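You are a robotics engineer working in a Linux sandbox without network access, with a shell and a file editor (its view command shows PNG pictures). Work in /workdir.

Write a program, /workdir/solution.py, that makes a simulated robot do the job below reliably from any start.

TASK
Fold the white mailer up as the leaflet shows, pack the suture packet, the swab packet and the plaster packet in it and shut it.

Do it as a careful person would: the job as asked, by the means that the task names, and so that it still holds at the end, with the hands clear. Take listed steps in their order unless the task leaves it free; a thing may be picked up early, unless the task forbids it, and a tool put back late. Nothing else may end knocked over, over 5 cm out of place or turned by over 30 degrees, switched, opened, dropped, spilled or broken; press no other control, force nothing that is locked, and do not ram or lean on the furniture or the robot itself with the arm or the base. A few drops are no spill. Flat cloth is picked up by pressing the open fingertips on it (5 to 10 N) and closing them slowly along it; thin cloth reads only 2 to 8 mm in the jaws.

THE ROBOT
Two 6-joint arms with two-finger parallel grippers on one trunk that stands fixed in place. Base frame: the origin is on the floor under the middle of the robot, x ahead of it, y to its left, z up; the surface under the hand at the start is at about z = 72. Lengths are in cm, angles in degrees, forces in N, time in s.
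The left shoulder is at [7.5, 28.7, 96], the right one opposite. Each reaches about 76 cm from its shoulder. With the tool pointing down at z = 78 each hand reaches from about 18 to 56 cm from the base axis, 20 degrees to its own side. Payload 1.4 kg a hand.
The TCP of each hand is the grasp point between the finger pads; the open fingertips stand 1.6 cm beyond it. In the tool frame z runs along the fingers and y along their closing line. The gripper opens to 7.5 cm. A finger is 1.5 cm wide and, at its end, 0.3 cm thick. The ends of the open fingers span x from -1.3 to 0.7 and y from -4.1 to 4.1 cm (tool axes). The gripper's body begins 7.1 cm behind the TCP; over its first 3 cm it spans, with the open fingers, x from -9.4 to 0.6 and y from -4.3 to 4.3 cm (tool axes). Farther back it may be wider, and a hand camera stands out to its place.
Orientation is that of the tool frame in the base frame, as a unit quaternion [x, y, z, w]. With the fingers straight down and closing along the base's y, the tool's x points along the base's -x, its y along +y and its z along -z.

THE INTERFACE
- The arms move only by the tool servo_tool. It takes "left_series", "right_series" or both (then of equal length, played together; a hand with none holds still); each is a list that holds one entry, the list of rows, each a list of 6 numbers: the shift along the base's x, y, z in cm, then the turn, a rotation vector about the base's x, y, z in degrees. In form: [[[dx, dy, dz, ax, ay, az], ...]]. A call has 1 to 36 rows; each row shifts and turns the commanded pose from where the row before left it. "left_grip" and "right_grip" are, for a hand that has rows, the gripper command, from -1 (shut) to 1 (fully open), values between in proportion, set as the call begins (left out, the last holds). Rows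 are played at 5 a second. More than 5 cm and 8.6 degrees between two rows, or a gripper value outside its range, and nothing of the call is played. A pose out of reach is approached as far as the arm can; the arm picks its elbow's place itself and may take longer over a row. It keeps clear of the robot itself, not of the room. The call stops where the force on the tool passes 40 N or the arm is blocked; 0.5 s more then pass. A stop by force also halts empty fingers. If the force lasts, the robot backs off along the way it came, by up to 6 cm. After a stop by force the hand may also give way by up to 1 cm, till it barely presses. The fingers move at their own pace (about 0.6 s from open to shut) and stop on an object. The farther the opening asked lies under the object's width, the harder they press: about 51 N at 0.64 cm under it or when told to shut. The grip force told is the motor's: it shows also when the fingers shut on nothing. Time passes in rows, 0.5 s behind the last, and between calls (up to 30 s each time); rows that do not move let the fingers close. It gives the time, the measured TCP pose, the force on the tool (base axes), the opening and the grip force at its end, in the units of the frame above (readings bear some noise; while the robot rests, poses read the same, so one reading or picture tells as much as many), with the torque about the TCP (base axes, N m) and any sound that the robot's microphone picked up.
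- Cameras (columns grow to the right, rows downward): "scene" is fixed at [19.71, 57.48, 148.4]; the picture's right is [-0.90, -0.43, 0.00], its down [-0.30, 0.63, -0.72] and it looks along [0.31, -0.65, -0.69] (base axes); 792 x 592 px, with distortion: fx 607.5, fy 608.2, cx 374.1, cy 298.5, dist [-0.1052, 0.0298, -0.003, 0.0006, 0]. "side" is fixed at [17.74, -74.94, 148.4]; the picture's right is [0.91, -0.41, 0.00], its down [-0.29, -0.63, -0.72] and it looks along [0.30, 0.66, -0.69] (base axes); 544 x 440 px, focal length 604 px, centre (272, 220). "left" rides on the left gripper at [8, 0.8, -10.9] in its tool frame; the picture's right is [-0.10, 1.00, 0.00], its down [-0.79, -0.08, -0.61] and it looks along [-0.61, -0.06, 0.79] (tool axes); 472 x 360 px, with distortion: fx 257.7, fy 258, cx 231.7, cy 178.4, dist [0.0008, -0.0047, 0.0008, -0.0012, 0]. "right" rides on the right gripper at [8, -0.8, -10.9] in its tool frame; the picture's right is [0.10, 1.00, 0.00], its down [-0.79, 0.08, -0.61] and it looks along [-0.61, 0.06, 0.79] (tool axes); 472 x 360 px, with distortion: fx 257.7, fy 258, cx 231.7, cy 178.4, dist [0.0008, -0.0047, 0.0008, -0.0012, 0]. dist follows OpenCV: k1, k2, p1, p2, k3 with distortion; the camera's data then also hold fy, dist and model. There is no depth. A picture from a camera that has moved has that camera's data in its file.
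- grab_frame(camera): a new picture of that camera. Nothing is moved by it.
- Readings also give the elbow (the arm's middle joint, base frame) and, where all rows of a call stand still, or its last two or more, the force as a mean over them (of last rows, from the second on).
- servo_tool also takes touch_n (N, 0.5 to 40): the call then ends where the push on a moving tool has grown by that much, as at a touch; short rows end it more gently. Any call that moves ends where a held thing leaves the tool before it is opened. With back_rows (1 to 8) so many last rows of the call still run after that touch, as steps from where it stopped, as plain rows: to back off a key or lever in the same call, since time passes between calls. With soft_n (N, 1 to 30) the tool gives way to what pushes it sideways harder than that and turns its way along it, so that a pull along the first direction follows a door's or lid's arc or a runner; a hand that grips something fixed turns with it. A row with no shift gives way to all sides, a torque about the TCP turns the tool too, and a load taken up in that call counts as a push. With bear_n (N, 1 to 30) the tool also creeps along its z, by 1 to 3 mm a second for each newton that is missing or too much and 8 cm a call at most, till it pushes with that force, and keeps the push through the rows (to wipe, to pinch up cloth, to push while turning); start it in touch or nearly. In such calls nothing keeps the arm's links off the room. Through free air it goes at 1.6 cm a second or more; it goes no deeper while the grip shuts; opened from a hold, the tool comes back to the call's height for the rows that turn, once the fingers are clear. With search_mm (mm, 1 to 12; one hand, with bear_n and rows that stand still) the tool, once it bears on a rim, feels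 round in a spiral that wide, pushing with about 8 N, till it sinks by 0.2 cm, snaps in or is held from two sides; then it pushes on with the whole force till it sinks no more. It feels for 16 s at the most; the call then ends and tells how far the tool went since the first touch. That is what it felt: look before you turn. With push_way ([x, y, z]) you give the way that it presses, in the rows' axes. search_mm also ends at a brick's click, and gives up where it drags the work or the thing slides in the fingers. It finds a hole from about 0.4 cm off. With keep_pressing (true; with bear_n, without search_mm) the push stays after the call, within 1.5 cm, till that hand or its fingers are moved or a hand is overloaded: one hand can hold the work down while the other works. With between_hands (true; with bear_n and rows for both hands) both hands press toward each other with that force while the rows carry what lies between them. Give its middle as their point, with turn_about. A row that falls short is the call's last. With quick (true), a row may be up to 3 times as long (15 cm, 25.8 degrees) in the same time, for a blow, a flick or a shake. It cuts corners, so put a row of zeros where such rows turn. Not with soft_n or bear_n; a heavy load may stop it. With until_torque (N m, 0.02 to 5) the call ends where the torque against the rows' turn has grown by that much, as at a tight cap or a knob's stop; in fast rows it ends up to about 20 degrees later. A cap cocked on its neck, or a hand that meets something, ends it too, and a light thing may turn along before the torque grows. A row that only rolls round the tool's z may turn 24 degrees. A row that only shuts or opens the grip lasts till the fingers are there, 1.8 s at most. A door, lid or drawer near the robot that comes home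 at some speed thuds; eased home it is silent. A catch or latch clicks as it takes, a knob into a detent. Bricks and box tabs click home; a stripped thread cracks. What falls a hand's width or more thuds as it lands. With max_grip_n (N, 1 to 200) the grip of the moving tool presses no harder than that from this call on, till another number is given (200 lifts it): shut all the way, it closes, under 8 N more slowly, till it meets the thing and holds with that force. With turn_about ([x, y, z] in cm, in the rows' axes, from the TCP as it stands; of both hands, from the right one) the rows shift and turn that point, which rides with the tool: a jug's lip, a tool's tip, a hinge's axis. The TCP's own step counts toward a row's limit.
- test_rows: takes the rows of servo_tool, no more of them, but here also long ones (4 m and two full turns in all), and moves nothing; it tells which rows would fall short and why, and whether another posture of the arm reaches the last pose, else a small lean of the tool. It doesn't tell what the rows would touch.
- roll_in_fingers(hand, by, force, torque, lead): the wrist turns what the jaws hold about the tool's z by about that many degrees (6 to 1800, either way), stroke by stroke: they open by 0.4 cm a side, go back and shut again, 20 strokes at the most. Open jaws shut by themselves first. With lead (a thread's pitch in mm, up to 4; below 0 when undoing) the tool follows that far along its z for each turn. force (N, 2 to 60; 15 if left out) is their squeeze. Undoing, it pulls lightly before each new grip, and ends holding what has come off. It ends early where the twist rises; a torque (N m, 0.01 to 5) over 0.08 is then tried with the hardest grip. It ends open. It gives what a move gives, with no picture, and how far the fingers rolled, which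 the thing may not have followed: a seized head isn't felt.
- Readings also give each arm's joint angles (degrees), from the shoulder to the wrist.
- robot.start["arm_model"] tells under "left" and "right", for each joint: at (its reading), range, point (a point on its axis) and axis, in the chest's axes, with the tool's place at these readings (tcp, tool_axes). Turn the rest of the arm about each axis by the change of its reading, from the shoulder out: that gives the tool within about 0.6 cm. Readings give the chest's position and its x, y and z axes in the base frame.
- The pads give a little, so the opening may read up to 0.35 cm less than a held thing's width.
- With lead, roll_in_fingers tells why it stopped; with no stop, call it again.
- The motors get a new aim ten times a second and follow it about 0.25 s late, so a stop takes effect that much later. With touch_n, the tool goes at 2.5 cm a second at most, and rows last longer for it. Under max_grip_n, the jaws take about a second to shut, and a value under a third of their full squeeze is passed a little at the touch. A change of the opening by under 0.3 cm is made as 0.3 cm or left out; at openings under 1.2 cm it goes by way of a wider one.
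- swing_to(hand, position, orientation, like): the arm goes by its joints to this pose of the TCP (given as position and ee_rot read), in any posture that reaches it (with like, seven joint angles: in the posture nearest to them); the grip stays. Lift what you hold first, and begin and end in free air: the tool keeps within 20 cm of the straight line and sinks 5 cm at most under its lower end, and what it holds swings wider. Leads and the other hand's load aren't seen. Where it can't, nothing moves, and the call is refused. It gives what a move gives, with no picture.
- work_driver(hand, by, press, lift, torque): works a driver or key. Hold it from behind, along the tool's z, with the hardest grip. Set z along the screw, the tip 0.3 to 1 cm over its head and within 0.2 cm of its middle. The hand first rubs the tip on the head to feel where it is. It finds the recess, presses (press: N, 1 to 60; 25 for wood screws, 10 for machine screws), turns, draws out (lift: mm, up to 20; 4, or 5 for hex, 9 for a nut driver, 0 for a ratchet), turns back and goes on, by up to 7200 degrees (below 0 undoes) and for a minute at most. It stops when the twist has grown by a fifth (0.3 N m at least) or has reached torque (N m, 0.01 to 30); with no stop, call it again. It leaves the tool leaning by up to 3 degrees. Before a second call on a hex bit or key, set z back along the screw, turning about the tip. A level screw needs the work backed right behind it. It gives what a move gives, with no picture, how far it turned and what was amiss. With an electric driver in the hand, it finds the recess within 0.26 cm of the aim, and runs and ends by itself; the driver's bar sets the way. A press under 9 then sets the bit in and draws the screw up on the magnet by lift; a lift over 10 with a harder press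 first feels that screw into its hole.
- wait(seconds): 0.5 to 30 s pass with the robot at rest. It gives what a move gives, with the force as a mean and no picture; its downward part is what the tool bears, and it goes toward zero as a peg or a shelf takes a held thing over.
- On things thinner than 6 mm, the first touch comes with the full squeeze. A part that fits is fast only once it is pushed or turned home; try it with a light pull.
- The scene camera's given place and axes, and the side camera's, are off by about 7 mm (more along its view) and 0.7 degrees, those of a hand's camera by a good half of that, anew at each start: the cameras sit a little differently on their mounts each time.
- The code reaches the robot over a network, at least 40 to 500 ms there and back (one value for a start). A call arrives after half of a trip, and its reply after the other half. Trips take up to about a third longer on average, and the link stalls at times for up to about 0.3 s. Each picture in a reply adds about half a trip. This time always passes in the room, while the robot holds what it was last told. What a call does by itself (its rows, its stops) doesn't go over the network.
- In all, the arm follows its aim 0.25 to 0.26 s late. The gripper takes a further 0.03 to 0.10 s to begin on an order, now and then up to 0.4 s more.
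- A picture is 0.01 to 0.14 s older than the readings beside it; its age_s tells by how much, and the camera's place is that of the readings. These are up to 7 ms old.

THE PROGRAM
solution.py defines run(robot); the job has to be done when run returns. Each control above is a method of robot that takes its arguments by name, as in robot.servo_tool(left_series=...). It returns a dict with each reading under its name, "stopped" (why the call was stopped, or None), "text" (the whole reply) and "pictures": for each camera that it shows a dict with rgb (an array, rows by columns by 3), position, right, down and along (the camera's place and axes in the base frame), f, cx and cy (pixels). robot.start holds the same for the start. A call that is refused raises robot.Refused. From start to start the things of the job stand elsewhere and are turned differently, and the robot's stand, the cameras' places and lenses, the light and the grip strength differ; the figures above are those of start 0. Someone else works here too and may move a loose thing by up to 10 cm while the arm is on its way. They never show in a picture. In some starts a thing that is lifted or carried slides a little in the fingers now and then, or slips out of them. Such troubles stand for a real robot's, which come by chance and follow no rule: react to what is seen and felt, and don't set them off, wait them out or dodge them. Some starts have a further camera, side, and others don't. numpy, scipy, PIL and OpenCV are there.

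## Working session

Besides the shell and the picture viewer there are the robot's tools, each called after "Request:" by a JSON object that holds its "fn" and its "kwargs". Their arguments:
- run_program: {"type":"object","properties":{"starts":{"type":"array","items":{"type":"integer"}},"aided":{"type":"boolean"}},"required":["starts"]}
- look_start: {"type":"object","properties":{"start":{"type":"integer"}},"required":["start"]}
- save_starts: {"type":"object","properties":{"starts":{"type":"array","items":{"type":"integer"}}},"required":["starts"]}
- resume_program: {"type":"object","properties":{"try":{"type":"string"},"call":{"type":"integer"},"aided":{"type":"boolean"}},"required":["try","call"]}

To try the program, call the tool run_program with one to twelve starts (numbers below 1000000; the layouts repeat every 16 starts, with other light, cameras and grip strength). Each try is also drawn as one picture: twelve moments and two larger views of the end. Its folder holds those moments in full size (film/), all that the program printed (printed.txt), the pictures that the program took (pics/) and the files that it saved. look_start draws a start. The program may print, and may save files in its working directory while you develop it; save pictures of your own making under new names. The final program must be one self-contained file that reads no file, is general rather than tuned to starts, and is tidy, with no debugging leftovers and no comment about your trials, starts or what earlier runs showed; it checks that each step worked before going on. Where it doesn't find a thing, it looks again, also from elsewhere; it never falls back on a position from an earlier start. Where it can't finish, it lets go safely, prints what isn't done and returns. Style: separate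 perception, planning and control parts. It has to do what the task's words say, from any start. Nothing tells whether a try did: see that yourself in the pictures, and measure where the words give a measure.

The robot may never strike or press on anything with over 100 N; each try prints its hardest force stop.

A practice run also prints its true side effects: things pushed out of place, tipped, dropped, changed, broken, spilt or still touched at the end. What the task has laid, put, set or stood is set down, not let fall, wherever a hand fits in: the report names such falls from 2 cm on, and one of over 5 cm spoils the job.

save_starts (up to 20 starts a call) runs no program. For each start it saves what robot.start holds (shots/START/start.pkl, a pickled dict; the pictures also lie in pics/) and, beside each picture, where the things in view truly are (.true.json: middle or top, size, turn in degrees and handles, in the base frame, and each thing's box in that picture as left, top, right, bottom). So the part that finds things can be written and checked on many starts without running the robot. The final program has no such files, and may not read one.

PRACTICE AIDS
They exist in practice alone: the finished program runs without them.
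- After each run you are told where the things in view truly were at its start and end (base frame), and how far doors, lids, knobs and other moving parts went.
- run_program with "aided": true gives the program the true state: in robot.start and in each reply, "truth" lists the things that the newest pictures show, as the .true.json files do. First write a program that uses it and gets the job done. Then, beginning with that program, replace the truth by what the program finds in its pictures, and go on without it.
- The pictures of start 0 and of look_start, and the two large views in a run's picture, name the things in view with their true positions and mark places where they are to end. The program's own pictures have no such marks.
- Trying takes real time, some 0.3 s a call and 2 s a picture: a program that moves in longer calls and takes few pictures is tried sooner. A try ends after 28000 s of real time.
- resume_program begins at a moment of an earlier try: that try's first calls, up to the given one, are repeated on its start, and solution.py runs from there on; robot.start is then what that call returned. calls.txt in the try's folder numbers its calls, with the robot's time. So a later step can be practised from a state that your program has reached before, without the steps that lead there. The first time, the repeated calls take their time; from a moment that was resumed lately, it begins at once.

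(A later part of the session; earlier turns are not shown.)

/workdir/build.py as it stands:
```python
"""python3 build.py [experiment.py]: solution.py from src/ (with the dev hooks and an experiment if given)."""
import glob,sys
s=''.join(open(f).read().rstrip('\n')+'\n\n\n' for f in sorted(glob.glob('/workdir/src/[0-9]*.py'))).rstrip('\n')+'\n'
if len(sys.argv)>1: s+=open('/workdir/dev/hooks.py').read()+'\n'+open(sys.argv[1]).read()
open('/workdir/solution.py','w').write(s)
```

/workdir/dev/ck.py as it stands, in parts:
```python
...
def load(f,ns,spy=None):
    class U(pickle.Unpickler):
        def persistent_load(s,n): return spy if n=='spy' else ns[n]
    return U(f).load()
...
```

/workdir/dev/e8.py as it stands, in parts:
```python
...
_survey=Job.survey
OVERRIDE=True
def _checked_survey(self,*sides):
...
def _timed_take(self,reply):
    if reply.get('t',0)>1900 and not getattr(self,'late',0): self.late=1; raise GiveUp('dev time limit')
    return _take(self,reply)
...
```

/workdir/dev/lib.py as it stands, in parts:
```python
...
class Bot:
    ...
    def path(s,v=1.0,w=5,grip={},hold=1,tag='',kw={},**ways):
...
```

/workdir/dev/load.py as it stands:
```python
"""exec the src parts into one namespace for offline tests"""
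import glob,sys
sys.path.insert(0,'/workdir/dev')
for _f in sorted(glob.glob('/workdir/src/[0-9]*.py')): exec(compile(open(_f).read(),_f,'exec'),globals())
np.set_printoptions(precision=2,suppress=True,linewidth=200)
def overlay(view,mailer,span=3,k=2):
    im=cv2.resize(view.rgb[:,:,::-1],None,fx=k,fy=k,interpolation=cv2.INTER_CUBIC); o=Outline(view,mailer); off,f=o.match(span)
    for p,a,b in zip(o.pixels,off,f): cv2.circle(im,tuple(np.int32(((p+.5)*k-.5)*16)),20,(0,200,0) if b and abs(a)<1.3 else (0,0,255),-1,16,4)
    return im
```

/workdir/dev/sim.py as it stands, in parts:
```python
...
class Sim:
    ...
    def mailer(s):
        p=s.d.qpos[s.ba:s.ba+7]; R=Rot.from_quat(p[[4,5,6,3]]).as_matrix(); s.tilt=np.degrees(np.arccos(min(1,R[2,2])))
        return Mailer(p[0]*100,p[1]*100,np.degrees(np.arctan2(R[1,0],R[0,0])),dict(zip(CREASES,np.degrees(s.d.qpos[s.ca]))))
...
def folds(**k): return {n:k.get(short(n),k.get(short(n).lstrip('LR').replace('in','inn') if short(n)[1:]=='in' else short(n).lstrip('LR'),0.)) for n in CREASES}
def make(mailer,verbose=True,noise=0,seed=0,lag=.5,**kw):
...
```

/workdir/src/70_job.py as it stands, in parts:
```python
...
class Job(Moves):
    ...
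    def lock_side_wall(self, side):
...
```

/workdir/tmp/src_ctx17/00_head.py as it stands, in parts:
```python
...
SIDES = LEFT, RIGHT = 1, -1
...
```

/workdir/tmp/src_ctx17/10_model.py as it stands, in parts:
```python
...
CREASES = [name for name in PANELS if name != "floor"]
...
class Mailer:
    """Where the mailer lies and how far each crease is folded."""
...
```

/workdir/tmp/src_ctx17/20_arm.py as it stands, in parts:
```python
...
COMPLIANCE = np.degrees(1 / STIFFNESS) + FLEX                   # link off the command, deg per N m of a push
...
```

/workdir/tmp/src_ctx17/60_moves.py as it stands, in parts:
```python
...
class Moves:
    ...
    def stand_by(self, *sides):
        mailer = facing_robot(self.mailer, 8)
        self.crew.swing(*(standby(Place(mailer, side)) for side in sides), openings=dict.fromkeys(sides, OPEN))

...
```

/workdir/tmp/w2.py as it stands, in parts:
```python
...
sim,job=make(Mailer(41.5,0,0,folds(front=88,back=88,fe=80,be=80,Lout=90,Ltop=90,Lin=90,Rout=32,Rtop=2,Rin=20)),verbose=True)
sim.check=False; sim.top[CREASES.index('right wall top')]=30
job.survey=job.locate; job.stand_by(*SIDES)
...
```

```bash
cd /workdir && sed -n 120,175p dev/sim.py | cut -c1-260; cat > tmp/w3.py <<'E'
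import sys; sys.path.insert(0,'/workdir/dev')
from sim import *
import load; load.COMPLIANCE[:]=np.degrees(1/load.STIFFNESS)+load.FLEX
sim,job=make(Mailer(42.5,0,0,folds(front=69,back=59,fe=74,be=74,Lin=15,Rout=30,Rtop=2,Rin=20)),verbose=True)
load.COMPLIANCE[:]=np.degrees(1/load.STIFFNESS)+load.FLEX
sim.top[CREASES.index('right wall top')]=30
job.survey=job.locate; job.stand_by(*SIDES); job.station=job.mailer.pose
job.lock_side_wall(RIGHT)
E
cd tmp && timeout 500 python3 w3.py 2>&1 | cut -c1-210 | head -60
```

```text
        for n,v in s.verts.items():
            if n[2:] in('upper','elbow','fore'): continue
            b=m.geom(n).bodyid[0]; col=(200,140,110) if n[:2]=='l.' else (110,180,110) if n[:2]=='r.' else (170,220,255) if n[1:] in('fe','be','wing') else (255,230,200) if n[1:] in('in','top') else (60,60,230) if n in PACK else (250,250,250)
            parts.append((v@d.xmat[b].reshape(3,3).T+d.xpos[b]*100,col))
        return geo.draw(geo.vcam(c+eye,c+at,f,W,H),parts)
    def strip(s,first=0,last=10**9,k=8,eye=(-42,8,34),cols=4,**kw):
        fr=[x for x in s.film if first<=x[0]<=last]; ims=[]
        for i in np.linspace(0,len(fr)-1,k).astype(int):
            im=s.picture(fr[i][1],np.array(eye),**kw); cv2.putText(im,str(fr[i][0]),(4,16),0,.5,(0,0,255),1); ims.append(im)
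        cv2.imwrite('/workdir/tmp/m.png',np.vstack([np.hstack(ims[i:i+cols]) for i in range(0,k,cols)]))
def folds(**k): return {n:k.get(short(n),k.get(short(n).lstrip('LR').replace('in','inn') if short(n)[1:]=='in' else short(n).lstrip('LR'),0.)) for n in CREASES}
def make(mailer,verbose=True,noise=0,seed=0,lag=.5,**kw):
    "a Job on a fresh sim, located by the truth"
    import load
    load.SAG[:]=0; load.FLEX[:]=0; load.BACKLASH[:]=0
    sim=Sim(mailer,lag=1,**kw); job=Job(sim); rng=np.random.default_rng(seed); last={}
    def locate(*a,**k):
        m=sim.mailer(); e=rng.normal(size=3)*noise*[.5,.5,2]; job.mailer=Mailer(m.x+e[0],m.y+e[1],m.yaw+e[2],{n:v+rng.normal()*noise*8 for n,v in m.folds.items()})
    for hand in job.crew.hands.values(): hand.arm.errors[12:15]=rng.normal(size=3)*noise; hand.arm.errors[3:6]=rng.normal(size=3)*noise
    job.locate=locate; locate(); take=job.crew.take
    def logged(r):
        m=sim.mailer(); ch={n:v for n,v in m.folds.items() if abs(v-last.get(n,mailer.folds[n]))>2}; last.update(ch)
        if verbose and (ch or sim.touch or sim.guard): print(f"{sim.n} t{r['t']:.0f} box {m.x:.1f} {m.y:.1f} {m.yaw:.1f}{' TILT%.0f'%sim.tilt if sim.tilt>2 else ''} |",' '.join(f'{short(n)}={v:.0f}' for n,v in ch.items()),'|',' '.join(f'{k}:{v:.1f}' for k,v in
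        return take(r)
    job.crew.take=logged
    return sim,job

def step(sim,job,label,fn,ok=()):
    "runs fn; prints the state after it, and the hand contacts (max force), those of other parts than fingers marked"
    T={}; G={}; take=job.crew.take; m0=sim.mailer(); top=dict(m0.folds); tilt=[0]; n0=sim.n+1; S=[]
    def logged(r):
        for k,v in sim.touch.items():
            a,b=k.split('>'); k=(a[0] if a[2:4] in('fa','fb') else '!'+a if '.' in a else a)+'>'+b
            if v>T.get(k,(0,))[0]: T[k]=(v,sim.n)
        for g in sim.guard: _,d,*w=g.split(); w='-'.join(w); G[w]=min(G.get(w,(9,)),(float(d),sim.n))
        m=sim.mailer(); tilt[0]=max(tilt[0],sim.tilt); S.extend([r['heard']] if r.get('heard') else []); return take(r)
    job.crew.take=logged; f0=len(sim.film); job.locate()
    try: fn()
    except Trouble as e: print('  TROUBLE',e)
    job.crew.take=take; m=sim.mailer(); Q=np.degrees([q[sim.ca] for _,q in sim.film[f0:]]).reshape(-1,len(CREASES))
    ch=[f'{short(n)}={m.folds[n]:.0f}({lo:.0f}..{hi:.0f})' for n,lo,hi in zip(CREASES,Q.min(0),Q.max(0)) if hi-lo>6] if len(Q) else []
    print(f"{label} [{n0}-{sim.n}] t{sim.d.time:.0f} box {m.x:.1f} {m.y:.1f} {m.yaw:.0f}{' T%d'%tilt[0] if tilt[0]>2 else ''}",*ch,'|',*[f'{k}:{v:.0f}@{n}' for k,(v,n) in T.items() if k not in ok and v>.3],*[f'G:{k}={d}@{n}' for k,(d,n) in G.items()],*S)
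2 t10 box 42.5 0.0 -0.0 | back=56 |  
5 t16 box 42.5 -0.0 -0.0 |  | l.fa1>Lfe:14.8 
6 t18 box 42.5 -0.0 0.0 | front=89 Lfe=84 Rout=17 | l.fa1>Lfe:16.3 
7 t22 box 42.5 -0.0 0.0 |  | l.fa1>Lfe:15.2 
8 t28 box 42.6 0.0 0.7 | back=74 Rfe=76 | l.fa1>Lfe:15.5 r.fa1>tuck:0.6 
9 t32 box 42.4 -0.1 -0.8 | back=90 Lfe=86 | l.fa1>Lfe:15.6 r.fa1>tuck:0.9 
10 t33 box 42.3 -0.1 -1.1 | Lfe=82 Lbe=80 Lout=2 | l.fa1>Lfe:16.5 r.fa1>tuck:0.9 l.fb1>Lbe:12.7 
11 t37 box 42.3 -0.1 -1.2 | Lfe=73 Lbe=75 | l.fa1>Lfe:6.9 l.fb1>Lbe:12.4 
12 t41 box 42.3 -0.1 -1.2 |  | l.fa1>Lfe:8.6 l.fb1>Lbe:11.8 
13 t46 box 42.3 -0.1 -1.2 | Rbe=76 | l.fa1>Lfe:9.1 l.fb1>Lbe:10.7 
14 t48 box 42.3 -0.1 -1.2 |  | l.fa1>Lfe:9.2 l.fb1>Lbe:10.2 
15 t51 box 42.3 -0.2 -1.1 | Lfe=77 Lbe=77 Rfe=83 Rbe=85 Rout=38 Rtop=6 Rin=25 | l.fa1>Lfe:10.0 l.fb1>Lbe:13.5 r.fa2>Rin:0.6 r.fa0>Rin:2.7 
16 t55 box 42.4 -0.1 -0.7 | Lfe=73 Rfe=90 Rbe=90 Rout=90 Rtop=12 Rin=34 | l.fa1>Lfe:15.5 l.fb1>Lbe:12.6 r.fa0>Rin:3.0 r.fb0>Rout:10.5 
17 t56 box 42.4 -0.1 -0.7 | Rtop=19 Rin=45 | l.fa1>Lfe:6.8 l.fb1>Lbe:13.0 r.fa0>Rin:9.0 r.fb0>Rout:15.0 
18 t58 box 42.4 -0.1 -0.7 | Rout=84 Rtop=78 Rin=52 | l.fa1>Lfe:7.5 l.fb1>Lbe:12.8 r.fa0>Rin:22.6 r.fb0>Rout:13.4 GUARD 1.9 cam beam 
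19 t61 box 42.4 -0.1 -0.7 | Rtop=74 Rin=66 | l.fa1>Lfe:7.5 l.fb1>Lbe:12.7 r.fa0>Rin:19.9 r.fa1>Rin:1.1 r.fb0>Rout:2.5 
20 t63 box 42.4 -0.1 -0.7 | Rout=88 Rin=80 | l.fa1>Lfe:6.9 l.fb1>Lbe:12.9 r.fa0>Rin:3.8 r.fb0>Rout:3.4 r.fb2>Rout:3.4 
21 t64 box 42.4 -0.1 -0.7 | Rtop=70 Rin=97 | l.fa1>Lfe:6.9 l.fb1>Lbe:12.7 r.fa0>Rin:2.9 r.fb2>Rout:5.2 
22 t65 box 42.4 -0.1 -0.7 | Rin=101 | l.fa1>Lfe:6.4 l.fb1>Lbe:13.0 r.fa0>Rin:1.4 r.fb2>Rout:2.9 r.fb1>Rout:0.7 
23 t67 box 42.4 -0.1 -0.8 | Rout=90 Rtop=90 Rin=90 | l.fa1>Lfe:7.0 l.fb1>Lbe:12.5 r.fa0>Rin:0.5 r.fa1>Rin:3.2 r.fa2>Rin:2.7 r.fb1>Rout:3.2 r.fb2>Rout:3.6 r.fb0>Rout:0.6 click
24 t67 box 42.4 -0.1 -0.8 |  | l.fa1>Lfe:7.3 l.fb1>Lbe:12.3 
25 t69 box 42.4 -0.1 -0.8 |  | l.fa1>Lfe:7.3 l.fb1>Lbe:12.4 r.fa0>Rin:0.5 r.fa1>Rin:3.3 r.fa2>Rin:4.1 r.fb0>Rout:1.8 r.fb1>Rout:5.7 r.fb2>Rout:1.4 
26 t71 box 42.4 -0.1 -0.8 |  | l.fa1>Lfe:7.0 l.fb1>Lbe:13.2 r.fa0>Rin:0.6 r.fa1>Rin:5.4 r.fa2>Rin:6.2 r.fb0>Rout:0.9 r.fb1>Rout:9.8 r.fb2>Rout:3.7 
27 t72 box 42.4 -0.1 -0.8 |  | l.fa1>Lfe:7.4 l.fb1>Lbe:12.6 r.fa0>Rin:0.6 r.fa1>Rin:3.7 r.fa2>Rin:4.3 r.fb0>Rout:0.8 r.fb1>Rout:6.8 r.fb2>Rout:3.6 
28 t73 box 42.4 -0.1 -0.8 |  | l.fa1>Lfe:7.7 l.fb1>Lbe:12.0 r.fa2>front:0.5 
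29 t74 box 42.4 -0.1 -0.8 |  | l.fa1>Lfe:7.7 l.fb1>Lbe:11.9 r.fa2>front:0.5 
30 t75 box 42.4 -0.1 -0.8 |  | l.fa1>Lfe:7.7 l.fb1>Lbe:11.9 r.fa2>front:1.3 r.fa0>Rin:0.3 r.fa1>Rin:3.2 r.fa2>Rin:4.8 r.fb1>Rout:4.3 r.fb2>Rout:4.4 
31 t77 box 42.4 -0.1 -0.9 |  | l.fa1>Lfe:7.5 l.fb1>Lbe:12.8 r.fa2>front:4.4 r.fa0>Rin:0.3 r.fa1>Rin:2.5 r.fa2>Rin:5.2 r.fb1>Rout:7.2 r.fb2>Rout:5.7 
32 t78 box 42.4 -0.1 -0.9 |  | l.fa1>Lfe:8.5 l.fb1>Lbe:12.0 r.fa2>front:3.5 r.fa1>Rin:2.3 r.fa2>Rin:5.0 r.fb1>Rout:5.8 r.fb2>Rout:4.1 
33 t79 box 42.3 -0.1 -1.2 | Lfe=78 | l.fa1>Lfe:8.8 l.fb1>Lbe:11.1 r.fa2>front:3.6 
34 t83 box 42.3 -0.1 -1.2 | Lfe=85 Lbe=82 | l.fa1>Lfe:9.0 l.fb1>Lbe:15.1 r.fb0>Rout:1.5 
35 t84 box 42.3 -0.1 -1.2 | Lfe=76 Lbe=77 | l.fa1>Lfe:6.3 l.fb1>Lbe:13.1 r.fa0>Rtop:12.8 
36 t86 box 42.3 -0.1 -1.2 |  | l.fa1>Lfe:6.8 l.fb1>Lbe:13.3 r.fa0>Rtop:33.4 
37 t89 box 42.3 -0.1 -1.2 |  | l.fa1>Lfe:8.6 l.fb1>Lbe:11.6 r.fa0>Rtop:25.2 r.fa0>Rin:3.5 r.fa1>Rin:0.1 
38 t91 box 42.3 -0.1 -1.2 |  | l.fa1>Lfe:8.2 l.fb1>Lbe:11.6 
39 t92 box 42.3 -0.1 -1.2 |  | l.fa1>Lfe:8.0 l.fb1>Lbe:11.7 r.fa2>front:0.3 
40 t93 box 42.3 -0.1 -1.2 |  | l.fa1>Lfe:7.9 l.fb1>Lbe:11.7 
41 t95 box 42.3 -0.1 -1.1 |  | l.fa1>Lfe:7.9 l.fb1>Lbe:11.8 r.fa1>Rin:3.9 r.fa2>Rin:3.2 r.fb1>Rout:4.0 r.fb2>Rout:2.9 r.fa0>Rin:0.4 
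42 t96 box 42.3 -0.1 -1.1 |  | l.fa1>Lfe:7.8 l.fb1>Lbe:11.8 
43 t97 box 42.4 -0.1 -1.1 |  | l.fa1>Lfe:7.9 l.fb1>Lbe:11.8 r.fa0>Rin:0.8 r.fa1>Rin:3.5 r.fa2>Rin:3.6 r.fb1>Rout:3.9 r.fb2>Rout:3.8 
44 t99 box 42.4 -0.1 -1.1 |  | l.fa1>Lfe:7.5 l.fb1>Lbe:12.8 r.fa0>Rin:0.7 r.fa1>Rin:4.7 r.fa2>Rin:5.0 r.fb1>Rout:6.3 r.fb2>Rout:7.3 
45 t100 box 42.3 -0.1 -1.1 |  | l.fa1>Lfe:7.8 l.fb1>Lbe:12.3 r.fa0>Rin:0.5 r.fa1>Rin:3.9 r.fa2>Rin:4.2 r.fb1>Rout:4.3 r.fb2>Rout:6.0 
46 t101 box 42.3 -0.1 -1.1 |  | l.fa1>Lfe:7.7 l.fb1>Lbe:11.8 
47 t102 box 42.3 -0.1 -1.1 |  | l.fa1>Lfe:7.6 l.fb1>Lbe:12.0 
48 t103 box 42.4 -0.1 -1.1 |  | l.fa1>Lfe:7.7 l.fb1>Lbe:12.0 r.fa1>Rin:4.5 r.fa2>Rin:3.9 r.fb1>Rout:4.4 r.fb2>Rout:4.2 r.fa0>Rin:0.5 
49 t105 box 42.4 -0.1 -1.1 |  | l.fa1>Lfe:7.3 l.fb1>Lbe:12.8 r.fa0>Rin:0.5 r.fa1>Rin:4.6 r.fa2>Rin:6.7 r.fb1>Rout:5.2 r.fb2>Rout:7.0 r.fa2>front:3.2 
50 t106 box 42.4 -0.1 -1.1 |  | l.fa1>Lfe:8.4 l.fb1>Lbe:12.3 r.fa2>front:2.5 r.fa1>Rin:2.2 r.fa2>Rin:5.5 r.fb1>Rout:6.0 r.fb2>Rout:4.1 
51 t107 box 42.3 -0.1 -1.4 | Lfe=79 | l.fa1>Lfe:8.8 l.fb1>Lbe:11.1 r.fa2>front:3.4 
52 t111 box 42.3 -0.1 -1.4 | Lfe=85 Lbe=82 | l.fa1>Lfe:8.6 l.fb1>Lbe:13.0 r.fb0>Rout:1.7 
53 t113 box 42.3 -0.1 -1.4 | Lfe=77 Lbe=78 | l.fa1>Lfe:6.9 l.fb1>Lbe:12.8 r.fa0>Rtop:12.9 
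54 t114 box 42.3 -0.1 -1.4 |  | l.fa1>Lfe:7.0 l.fb1>Lbe:13.0 r.fa0>Rtop:30.8 
55 t117 box 42.3 -0.1 -1.4 |  | l.fa1>Lfe:8.8 l.fb1>Lbe:11.4 r.fa0>Rtop:25.5 r.fa1>Rtop:1.4 r.fa0>Rin:3.6 r.fa1>Rin:2.5 
56 t120 box 42.3 -0.1 -1.4 |  | l.fa1>Lfe:8.3 l.fb1>Lbe:11.5 
57 t121 box 42.3 -0.1 -1.4 |  | l.fa1>Lfe:8.1 l.fb1>Lbe:11.6 r.fa2>front:0.3 
58 t121 box 42.3 -0.1 -1.4 |  | l.fa1>Lfe:8.1 l.fb1>Lbe:11.6 
59 t123 box 42.3 -0.1 -1.2 |  | l.fa1>Lfe:8.0 l.fb1>Lbe:11.7 r.fa1>Rin:3.0 r.fa2>Rin:4.5 r.fb0>Rout:1.8 r.fb1>Rout:5.1 r.fb2>Rout:1.4 
60 t124 box 42.3 -0.1 -1.2 |  | l.fa1>Lfe:7.9 l.fb1>Lbe:11.7 
61 t125 box 42.3 -0.1 -1.2 |  | l.fa1>Lfe:8.0 l.fb1>Lbe:11.8 r.fa1>Rin:4.7 r.fa2>Rin:4.3 r.fb0>Rout:0.6 r.fb1>Rout:5.6 r.fb2>Rout:2.9 r.fa0>Rin:0.3 
62 t127 box 42.3 -0.1 -1.2 |  | l.fa1>Lfe:7.5 l.fb1>Lbe:12.8 r.fa0>Rin:0.4 r.fa1>Rin:5.1 r.fa2>Rin:5.9 r.fb1>Rout:8.3 r.fb2>Rout:4.2 
63 t128 box 42.3 -0.1 -1.2 |  | l.fa1>Lfe:7.8 l.fb1>Lbe:12.3 r.fa1>Rin:3.7 r.fa2>Rin:4.8 r.fb1>Rout:6.6 r.fb2>Rout:3.8 r.fa0>Rin:0.4 
```

```bash
cd /workdir && sed -i 's/^OVERRIDE=True/OVERRIDE=False/; s/>1900 and/>2000 and/' dev/e8.py && python3 build.py dev/e8.py && python3 -c "import solution" && rm -rf tmp/src_ctx17 && cp -r src tmp/src_ctx17
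```

```text
(no output)
```

Request:
{"fn": "run_program", "kwargs": {"starts": [52,63,50,62,60,54,59,53,55,61,56,48], "aided": true}}

```text
start 52: the program ran to its end; ended at 644 s after 224 calls; force stops 4, the hardest at 40 N; side effects: none; picture: runs/054_start52/film.png
truly, at the start (base frame, cm): white mailer middle [50.7, -14.5, 72.1], turned 94.0 degrees; suture packet middle [48.2, 27.9, 72.8], turned 141.0 degrees; white mailer inside top [50.3, -14.5, 72.3], turned 94.0 degrees; swab packet middle [56.6, 14.3, 72.8], turned -147.0 degrees; plaster packet middle [36.8, -46.1, 72.8], turned -140.0 degrees; white mailer left lid wing middle [34.4, -26.0, 72.1], turned to 0.0 degrees (shut 90.0, open 0.0); white mailer lid middle [33.7, -15.5, 72.1], turned to -0.0 degrees (shut 90.0, open 0.0); white mailer left back ear middle [43.0, -26.3, 72.1], turned to 0.0 degrees (shut 90.0, open 0.0); white mailer back wall middle [42.1, -15.0, 72.1], turned to -0.0 degrees (shut 90.0, open 0.0); white mailer tuck flap middle [25.7, -16.0, 72.1], turned to -0.0 degrees (shut 90.0, open 0.0); white mailer left outer wall middle [51.5, -26.9, 72.1], turned to -0.0 degrees (shut 90.0, open 0.0); white mailer left wall top middle [51.7, -30.4, 72.1], turned to 0.0 degrees (shut 90.0, open 0.0); white mailer right lid wing middle [33.1, -5.0, 72.1], turned to 0.0 degrees (shut 90.0, open 0.0); white mailer right back ear middle [41.5, -3.6, 72.1], turned to 0.0 degrees (shut 90.0, open 0.0); white mailer left inner wall middle [51.9, -33.8, 72.1], turned to 0.0 degrees (shut 90.0, open 0.0); white mailer left front ear middle [59.8, -25.3, 72.1], turned to -0.0 degrees (shut 90.0, open 0.0)
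truly, at the end (base frame, cm): white mailer middle [41.9, -12.4, 72.2], turned 85.0 degrees; suture packet middle [53.6, 33.3, 72.8], turned -179.0 degrees; white mailer inside top [41.5, -12.3, 72.3], turned 85.0 degrees; swab packet middle [39.7, 35.2, 72.8], turned -179.0 degrees; plaster packet middle [36.8, -46.1, 72.8], turned -140.0 degrees; suture hank middle [28.8, 36.1, 75.7], turned -90.0 degrees; suture hank middle [28.8, 39.1, 75.7], turned -90.0 degrees; suture hank middle [28.8, 42.1, 75.7], turned -90.0 degrees; suture hank middle [28.8, 45.1, 75.7], turned -90.0 degrees; suture hank middle [28.8, 48.1, 75.7], turned -90.0 degrees; hank block middle [28.8, 43.5, 73.4], turned -90.0 degrees; white mailer left inner wall middle [40.1, -31.7, 72.2], turned to 0.1 degrees (shut 90.0, open 0.0); white mailer left back ear middle [32.5, -22.9, 72.2], turned to 0.0 degrees (shut 90.0, open 0.0); white mailer left wall top middle [40.4, -28.3, 72.2], turned to 0.0 degrees (shut 90.0, open 0.0); white mailer left outer wall middle [40.8, -24.8, 72.2], turned to 0.0 degrees (shut 90.0, open 0.0); suture hank middle [28.8, 51.1, 75.7], turned -90.0 degrees
truly, parts that move: white mailer left lid wing turns from 90 (shut) to 0 (open) degrees: 0 at the start, 0 to 0.1 on the way, 0.1 at the end; white mailer lid turns from 90 (shut) to 0 (open) degrees: -0 at the start, -0 to -0 on the way, -0 at the end; white mailer left back ear turns from 90 (shut) to 0 (open) degrees: 0 at the start, 0 to 0 on the way, 0 at the end; white mailer back wall turns from 90 (shut) to 0 (open) degrees: -0 at the start, -0.2 to 1.7 on the way, 0 at the end; white mailer tuck flap turns from 90 (shut) to 0 (open) degrees: -0 at the start, -0 to -0 on the way, -0 at the end; white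 mailer left outer wall turns from 90 (shut) to 0 (open) degrees: -0 at the start, -0 to 0.4 on the way, 0 at the end; white mailer left wall top turns from 90 (shut) to 0 (open) degrees: 0 at the start, -0.1 to 0 on the way, 0 at the end; white mailer right lid wing turns from 90 (shut) to 0 (open) degrees: 0 at the start, 0 to 0.5 on the way, 0.5 at the end
laying the mailer straight: stopped in row 3 (right hand): the force on the tool passed its limit at 40 N (the readings are from after the stop); the commanded pose is now the measured one
laying the mailer straight: stopped in row 10 (right hand): the force on the tool passed its limit at 40 N (the readings are from after the stop); the commanded pose is now the measured one
laying the mailer straight: stopped in row 7 (right hand): the force on the tool passed its limit at 40 N (the readings are from after the stop); the commanded pose is now the measured one
laying the mailer straight: stopped in row 9 (right hand): the force on the tool passed its limit at 40 N (the readings are from after the stop); the commanded pose is now the measured one
laying the mailer straight: stopped in row 16 (right hand): the arm was blocked; the commanded pose is now the measured one
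laying the mailer straight: stopped in row 16 (right hand): the arm was blocked (hand on something outside); the commanded pose is now the measured one
laying the mailer straight: stopped in row 4 (right hand): the arm was blocked (hand on something outside); the commanded pose is now the measured one
GAVE UP laying the mailer straight

start 63: the program ran to its end; ended at 1008 s after 319 calls; force stops 0; side effects: none; picture: runs/054_start63/film.png
truly, at the start (base frame, cm): white mailer middle [34.0, 6.9, 72.1], turned -90.0 degrees; suture packet middle [25.6, 37.1, 72.8], turned -93.0 degrees; white mailer inside top [34.4, 6.9, 72.3], turned -90.0 degrees; swab packet middle [53.2, 36.1, 72.8], turned 165.0 degrees; plaster packet middle [35.8, -24.4, 72.8], turned 148.0 degrees; white mailer right front ear middle [25.6, -4.5, 72.1], turned to -0.0 degrees (shut 90.0, open 0.0); white mailer right outer wall middle [34.0, -5.6, 72.1], turned to -0.0 degrees (shut 90.0, open 0.0); white mailer right wall top middle [34.0, -9.1, 72.1], turned to 0.0 degrees (shut 90.0, open 0.0); white mailer front wall middle [25.5, 6.9, 72.1], turned to 0.0 degrees (shut 90.0, open 0.0); white mailer right inner wall middle [34.0, -12.5, 72.1], turned to 0.0 degrees (shut 90.0, open 0.0); white mailer right back ear middle [42.4, -4.4, 72.1], turned to 0.0 degrees (shut 90.0, open 0.0); white mailer back wall middle [42.5, 7.0, 72.1], turned to -0.0 degrees (shut 90.0, open 0.0); white mailer left front ear middle [25.5, 18.3, 72.1], turned to -0.0 degrees (shut 90.0, open 0.0); white mailer left inner wall middle [33.9, 26.3, 72.1], turned to 0.0 degrees (shut 90.0, open 0.0); white mailer left outer wall middle [33.9, 19.4, 72.1], turned to -0.0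 degrees (shut 90.0, open 0.0); white mailer left wall top middle [33.9, 22.9, 72.1], turned to 0.0 degrees (shut 90.0, open 0.0)
truly, at the end (base frame, cm): white mailer middle [37.8, -2.1, 77.1], turned -126.0 degrees; suture packet middle [25.6, 37.1, 72.8], turned -93.0 degrees; white mailer inside top [37.8, -2.1, 77.5], turned -126.0 degrees; swab packet middle [53.2, 36.1, 72.8], turned 165.0 degrees; plaster packet middle [30.7, -33.9, 72.8], turned 180.0 degrees; white mailer left lid wing middle [38.5, 10.3, 89.4], turned to 0.4 degrees (shut 90.0, open 0.0); white mailer right lid wing middle [26.2, -6.7, 89.3], turned to 0.0 degrees (shut 90.0, open 0.0); white mailer right inner wall middle [23.3, -13.1, 79.5], turned to 19.3 degrees (shut 90.0, open 0.0); white mailer tuck flap middle [27.3, 5.4, 94.4], turned to -0.0 degrees (shut 90.0, open 0.0); white mailer right wall top middle [26.5, -12.6, 78.4], turned to 1.3 degrees (shut 90.0, open 0.0); white mailer right back ear middle [31.0, -8.8, 82.1], turned to 79.0 degrees (shut 90.0, open 0.0); white mailer right outer wall middle [29.6, -11.0, 77.7], turned to 29.7 degrees (shut 90.0, open 0.0); white mailer lid middle [32.4, 1.8, 89.4], turned to 0.3 degrees (shut 90.0, open 0.0); white mailer left back ear middle [42.0, 6.5, 82.1], turned to 78.2 degrees (shut 90.0, open 0.0); white mailer left inner wall middle [48.4, 14.1, 77.5], turned to 14.1 degrees (shut 90.0, open 0.0); white mailer back wall middle [37.6, -2.0, 84.0], turned to 74.9 degrees (shut 90.0, open 0.0)
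truly, parts that move: white mailer right front ear turns from 90 (shut) to 0 (open) degrees: -0 at the start, -0 to 146.2 on the way, 78.9 at the end; white mailer right outer wall turns from 90 (shut) to 0 (open) degrees: -0 at the start, -2.9 to 67.1 on the way, 29.7 at the end; white mailer right wall top turns from 90 (shut) to 0 (open) degrees: 0 at the start, -5.3 to 6.1 on the way, 1.3 at the end; white mailer front wall turns from 90 (shut) to 0 (open) degrees: 0 at the start, 0 to 133.1 on the way, 65.3 at the end; white mailer right inner wall turns from 90 (shut) to 0 (open) degrees: 0 at the start, 0 to 51 on the way, 19.3 at the end; white mailer right back ear turns from 90 (shut) to 0 (open) degrees: 0 at the start, -11.9 to 143.4 on the way, 79 at the end; white mailer back wall turns from 90 (shut) to 0 (open) degrees: -0 at the start, -0.1 to 142.8 on the way, 74.9 at the end; white mailer left front ear turns from 90 (shut) to 0 (open) degrees: -0 at the start, -0.9 to 152 on the way, 38.3 at the end
locking a side wall: the mailer is not seen clearly
locking a side wall: the mailer is not seen clearly
GAVE UP finding the mailer again

start 50: the program ran to its end; ended at 1270 s after 472 calls; force stops 0; side effects: none; picture: runs/054_start50/film.png
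truly, at the start (base frame, cm): white mailer middle [34.4, 11.7, 72.1], turned -78.0 degrees; suture packet middle [40.5, 43.8, 72.8], turned 6.0 degrees; white mailer inside top [34.8, 11.7, 72.3], turned -78.0 degrees; swab packet middle [51.6, 38.7, 72.8], turned -119.0 degrees; plaster packet middle [37.2, -29.3, 72.8], turned -15.0 degrees; white mailer right front ear middle [28.6, -1.2, 72.1], turned to -0.0 degrees (shut 90.0, open 0.0); suture hank middle [33.8, 60.1, 75.7], turned -90.0 degrees; suture hank middle [33.8, 63.1, 75.7], turned -90.0 degrees; suture hank middle [33.8, 57.1, 75.7], turned -90.0 degrees; suture hank middle [33.8, 66.1, 75.7], turned -90.0 degrees; white mailer front wall middle [26.1, 9.9, 72.1], turned to -0.0 degrees (shut 90.0, open 0.0); suture hank middle [33.8, 54.1, 75.7], turned -90.0 degrees; white mailer right outer wall middle [37.0, -0.6, 72.1], turned to -0.0 degrees (shut 90.0, open 0.0); white mailer right wall top middle [37.8, -4.0, 72.1], turned to 0.0 degrees (shut 90.0, open 0.0); suture hank middle [33.8, 51.1, 75.7], turned -90.0 degrees; hank block middle [33.8, 58.5, 73.4], turned -90.0 degrees
truly, at the end (base frame, cm): white mailer middle [43.3, 0.0, 72.1], turned -91.0 degrees; suture packet middle [45.8, 0.6, 73.1], turned -95.0 degrees; plaster packet middle [44.4, -0.5, 76.3], turned 88.0 degrees; suture hank middle [33.8, 51.1, 75.7], turned -90.0 degrees; suture hank middle [33.8, 54.1, 75.7], turned -90.0 degrees; suture hank middle [33.8, 57.1, 75.7], turned -90.0 degrees; white mailer right wall top middle [43.1, -9.0, 78.4], turned to 93.8 degrees (shut 90.0, open 0.0); white mailer left wall top middle [43.5, 9.1, 78.5], turned to 79.9 degrees (shut 90.0, open 0.0); white mailer right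 front ear middle [40.0, -8.9, 75.2], turned to 89.5 degrees (shut 90.0, open 0.0); white mailer left front ear middle [40.5, 9.1, 75.2], turned to 89.5 degrees (shut 90.0, open 0.0); suture hank middle [33.8, 60.1, 75.7], turned -90.0 degrees; white mailer right outer wall middle [43.1, -9.3, 75.3], turned to 89.6 degrees (shut 90.0, open 0.0); hank block middle [33.8, 58.5, 73.4], turned -90.0 degrees; white mailer left outer wall middle [43.5, 9.4, 75.3], turned to 89.6 degrees (shut 90.0, open 0.0); white mailer right inner wall middle [43.1, -8.6, 75.3], turned to 85.6 degrees (shut 90.0, open 0.0); white mailer left inner wall middle [43.5, 8.7, 75.5], turned to 99.4 degrees (shut 90.0, open 0.0)
truly, parts that move: white mailer right front ear turns from 90 (shut) to 0 (open) degrees: -0 at the start, -7.4 to 147.9 on the way, 89.5 at the end; white mailer front wall turns from 90 (shut) to 0 (open) degrees: -0 at the start, -0 to 138.5 on the way, 89.2 at the end; white mailer right outer wall turns from 90 (shut) to 0 (open) degrees: -0 at the start, -2.9 to 90.4 on the way, 89.6 at the end; white mailer right wall top turns from 90 (shut) to 0 (open) degrees: 0 at the start, -5.2 to 94.8 on the way, 93.8 at the end; white mailer left inner wall turns from 90 (shut) to 0 (open) degrees: 0 at the start, 0 to 109.3 on the way, 99.4 at the end; white mailer left wall top turns from 90 (shut) to 0 (open) degrees: 0 at the start, -5.3 to 81 on the way, 79.9 at the end; white mailer left outer wall turns from 90 (shut) to 0 (open) degrees: -0 at the start, -1.6 to 90.4 on the way, 89.6 at the end; white mailer left front ear turns from 90 (shut) to 0 (open) degrees: -0 at the start, -7.4 to 144.6 on the way, 89.5 at the end
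DONE

start 62: the program ran to its end; ended at 1894 s after 646 calls; force stops 0; side effects: none; picture: runs/054_start62/film.png
truly, at the start (base frame, cm): white mailer middle [35.9, 0.8, 72.1], turned 35.0 degrees; suture packet middle [53.6, 23.8, 72.8], turned 65.0 degrees; white mailer inside top [35.6, 1.1, 72.3], turned 35.0 degrees; swab packet middle [40.7, 32.4, 72.8], turned -175.0 degrees; plaster packet middle [33.4, -43.9, 72.8], turned -75.0 degrees; white mailer right lid wing middle [34.9, 20.7, 72.1], turned to 0.0 degrees (shut 90.0, open 0.0); white mailer left front ear middle [31.3, -12.6, 72.1], turned to -0.0 degrees (shut 90.0, open 0.0); white mailer right back ear middle [40.4, 14.2, 72.1], turned to 0.0 degrees (shut 90.0, open 0.0); white mailer lid middle [26.2, 14.7, 72.1], turned to -0.0 degrees (shut 90.0, open 0.0); white mailer back wall middle [31.0, 7.8, 72.1], turned to -0.0 degrees (shut 90.0, open 0.0); white mailer front wall middle [40.7, -6.2, 72.1], turned to 0.0 degrees (shut 90.0, open 0.0); white mailer tuck flap middle [21.7, 21.3, 72.1], turned to -0.0 degrees (shut 90.0, open 0.0); white mailer left outer wall middle [25.6, -6.3, 72.1], turned to -0.0 degrees (shut 90.0, open 0.0); white mailer right outer wall middle [46.1, 7.9, 72.1], turned to -0.0 degrees (shut 90.0, open 0.0); white mailer left wall top middle [22.7, -8.3, 72.1], turned to -0.0 degrees (shut 90.0, open 0.0); white mailer right wall top middle [49.0, 9.9, 72.1], turned to 0.0 degrees (shut 90.0, open 0.0)
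truly, at the end (base frame, cm): white mailer middle [38.8, -1.1, 77.1], turned -126.0 degrees; suture packet middle [58.8, 26.8, 72.8], turned 1.0 degrees; white mailer inside top [38.8, -1.1, 77.5], turned -126.0 degrees; swab packet middle [39.1, 35.3, 72.8], turned -180.0 degrees; plaster packet middle [33.4, -43.9, 72.8], turned -75.0 degrees; suture hank middle [28.8, 41.1, 75.7], turned -90.0 degrees; suture hank middle [28.8, 44.1, 75.7], turned -90.0 degrees; white mailer left lid wing middle [39.7, 11.2, 89.5], turned to 0.3 degrees (shut 90.0, open 0.0); suture hank middle [28.8, 47.1, 75.7], turned -90.0 degrees; white mailer tuck flap middle [28.6, 6.2, 94.7], turned to -0.0 degrees (shut 90.0, open 0.0); suture hank middle [28.8, 50.1, 75.7], turned -90.0 degrees; white mailer right inner wall middle [24.4, -12.2, 79.4], turned to 21.9 degrees (shut 90.0, open 0.0); white mailer right lid wing middle [27.4, -5.8, 89.5], turned to -0.0 degrees (shut 90.0, open 0.0); white mailer right wall top middle [27.6, -11.7, 78.4], turned to 1.3 degrees (shut 90.0, open 0.0); hank block middle [28.8, 48.5, 73.4], turned -90.0 degrees; white mailer right back ear middle [32.0, -7.9, 82.1], turned to 77.9 degrees (shut 90.0, open 0.0)
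truly, parts that move: white mailer right lid wing turns from 90 (shut) to 0 (open) degrees: 0 at the start, 0 to 0.4 on the way, -0 at the end; white mailer left front ear turns from 90 (shut) to 0 (open) degrees: -0 at the start, -0.2 to 154.1 on the way, 40.1 at the end; white mailer right back ear turns from 90 (shut) to 0 (open) degrees: 0 at the start, -11.7 to 143.6 on the way, 77.9 at the end; white mailer lid turns from 90 (shut) to 0 (open) degrees: -0 at the start, -1.5 to 9.4 on the way, 0 at the end; white mailer back wall turns from 90 (shut) to 0 (open) degrees: -0 at the start, -0.5 to 142.7 on the way, 74.2 at the end; white mailer front wall turns from 90 (shut) to 0 (open) degrees: 0 at the start, 0 to 134.1 on the way, 65 at the end; white mailer tuck flap turns from 90 (shut) to 0 (open) degrees: -0 at the start, -0 to -0 on the way, -0 at the end; white mailer left outer wall turns from 90 (shut) to 0 (open) degrees: -0 at the start, -1.7 to 3.2 on the way, 0.7 at the end
moving the suture packet aside: the suture packet is not in the fingers
locking a side wall: the mailer is not seen clearly
locking a side wall: the mailer is not seen clearly
locking a side wall: the mailer is not seen clearly
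locking a side wall: the mailer is not seen clearly
locking a side wall: the mailer is not seen clearly
GAVE UP finding the mailer again

start 60: the program ran to its end; ended at 1821 s after 617 calls; force stops 0; side effects: none; picture: runs/054_start60/film.png
truly, at the start (base frame, cm): white mailer middle [49.3, -17.7, 72.1], turned 16.0 degrees; suture packet middle [40.4, 18.5, 72.8], turned -80.0 degrees; white mailer inside top [49.2, -17.3, 72.3], turned 16.0 degrees; swab packet middle [55.3, 22.5, 72.8], turned 41.0 degrees; plaster packet middle [45.5, -42.3, 72.8], turned -144.0 degrees; white mailer left wall top middle [34.0, -22.1, 72.1], turned to -0.0 degrees (shut 90.0, open 0.0); white mailer left inner wall middle [30.7, -23.1, 72.1], turned to -0.0 degrees (shut 90.0, open 0.0); white mailer left outer wall middle [37.3, -21.2, 72.1], turned to -0.0 degrees (shut 90.0, open 0.0); white mailer left lid wing middle [34.5, -4.3, 72.1], turned to 0.0 degrees (shut 90.0, open 0.0); white mailer left back ear middle [36.1, -12.8, 72.1], turned to 0.0 degrees (shut 90.0, open 0.0); white mailer left front ear middle [40.8, -28.9, 72.1], turned to -0.0 degrees (shut 90.0, open 0.0); white mailer tuck flap middle [42.4, 6.3, 72.1], turned to -0.0 degrees (shut 90.0, open 0.0); white mailer lid middle [44.6, -1.4, 72.1], turned to -0.0 degrees (shut 90.0, open 0.0); white mailer back wall middle [47.0, -9.4, 72.1], turned to -0.0 degrees (shut 90.0, open 0.0); white mailer front wall middle [51.7, -25.9, 72.1], turned to 0.0 degrees (shut 90.0, open 0.0); white mailer right lid wing middle [54.7, 1.5, 72.1], turned to 0.0 degrees (shut 90.0, open 0.0)
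truly, at the end (base frame, cm): white mailer middle [44.1, -3.2, 72.1], turned -86.0 degrees; suture packet middle [39.7, 34.5, 72.8], turned 2.0 degrees; white mailer inside top [44.5, -3.2, 72.3], turned -86.0 degrees; swab packet middle [55.4, 28.2, 72.8], turned 2.0 degrees; plaster packet middle [45.5, -42.3, 72.8], turned -144.0 degrees; white mailer right wall top middle [45.1, -16.4, 77.5], turned to 40.4 degrees (shut 90.0, open 0.0); white mailer right inner wall middle [44.9, -13.5, 78.8], turned to 68.0 degrees (shut 90.0, open 0.0); white mailer right front ear middle [40.6, -12.9, 75.8], turned to 81.1 degrees (shut 90.0, open 0.0); white mailer left inner wall middle [42.6, 16.1, 72.9], turned to 14.6 degrees (shut 90.0, open 0.0); white mailer right outer wall middle [44.9, -14.5, 74.6], turned to 51.8 degrees (shut 90.0, open 0.0); white mailer right lid wing middle [54.8, -12.9, 82.8], turned to -1.0 degrees (shut 90.0, open 0.0); white mailer left wall top middle [42.9, 12.7, 72.2], turned to -0.8 degrees (shut 90.0, open 0.0); white mailer left front ear middle [38.7, 6.7, 75.7], turned to 55.7 degrees (shut 90.0, open 0.0); white mailer right back ear middle [49.2, -12.2, 75.8], turned to 81.7 degrees (shut 90.0, open 0.0); white mailer left lid wing middle [53.3, 8.0, 82.8], turned to -1.4 degrees (shut 90.0, open 0.0); white mailer left outer wall middle [43.1, 9.3, 72.2], turned to 0.1 degrees (shut 90.0, open 0.0)
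truly, parts that move: white mailer left wall top turns from 90 (shut) to 0 (open) degrees: -0 at the start, -5.3 to 0.4 on the way, -0.8 at the end; white mailer left inner wall turns from 90 (shut) to 0 (open) degrees: -0 at the start, -0 to 51.3 on the way, 14.6 at the end; white mailer left outer wall turns from 90 (shut) to 0 (open) degrees: -0 at the start, -1.6 to 1.6 on the way, 0.1 at the end; white mailer left lid wing turns from 90 (shut) to 0 (open) degrees: 0 at the start, -5.9 to 0.5 on the way, -1.4 at the end; white mailer left back ear turns from 90 (shut) to 0 (open) degrees: 0 at the start, -4.1 to 135.5 on the way, 70.6 at the end; white mailer left front ear turns from 90 (shut) to 0 (open) degrees: -0 at the start, -5 to 144.9 on the way, 55.7 at the end; white mailer tuck flap turns from 90 (shut) to 0 (open) degrees: -0 at the start, -0 to 0.4 on the way, 0.4 at the end; white mailer lid turns from 90 (shut) to 0 (open) degrees: -0 at the start, -1.5 to 9.4 on the way, 0.1 at the end
locking a side wall: the mailer is not seen clearly
locking a side wall: the mailer is not seen clearly
GAVE UP folding the ears in

start 54: the program ran to its end; ended at 896 s after 306 calls; force stops 1, the hardest at 40 N; side effects: none; picture: runs/054_start54/film.png
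truly, at the start (base frame, cm): white mailer middle [45.1, -14.3, 72.1], turned -153.0 degrees; suture packet middle [40.0, 10.7, 72.8], turned 24.0 degrees; white mailer inside top [45.3, -14.6, 72.3], turned -153.0 degrees; swab packet middle [53.5, 21.8, 72.8], turned -125.0 degrees; plaster packet middle [38.5, -48.3, 72.8], turned 135.0 degrees; white mailer right inner wall middle [27.9, -23.2, 72.1], turned to -0.0 degrees (shut 90.0, open 0.0); white mailer right wall top middle [30.9, -21.7, 72.1], turned to -0.0 degrees (shut 90.0, open 0.0); white mailer front wall middle [41.2, -6.7, 72.1], turned to 0.0 degrees (shut 90.0, open 0.0); white mailer right outer wall middle [34.0, -20.0, 72.1], turned to -0.0 degrees (shut 90.0, open 0.0); white mailer right back ear middle [38.9, -27.0, 72.1], turned to 0.0 degrees (shut 90.0, open 0.0); white mailer right front ear middle [31.1, -12.1, 72.1], turned to -0.0 degrees (shut 90.0, open 0.0); white mailer left front ear middle [51.3, -1.6, 72.1], turned to -0.0 degrees (shut 90.0, open 0.0); white mailer right lid wing middle [43.6, -34.2, 72.1], turned to 0.0 degrees (shut 90.0, open 0.0); white mailer back wall middle [49.0, -21.9, 72.1], turned to -0.0 degrees (shut 90.0, open 0.0); white mailer lid middle [52.9, -29.3, 72.1], turned to -0.0 degrees (shut 90.0, open 0.0); white mailer left outer wall middle [56.2, -8.5, 72.1], turned to -0.0 degrees (shut 90.0, open 0.0)
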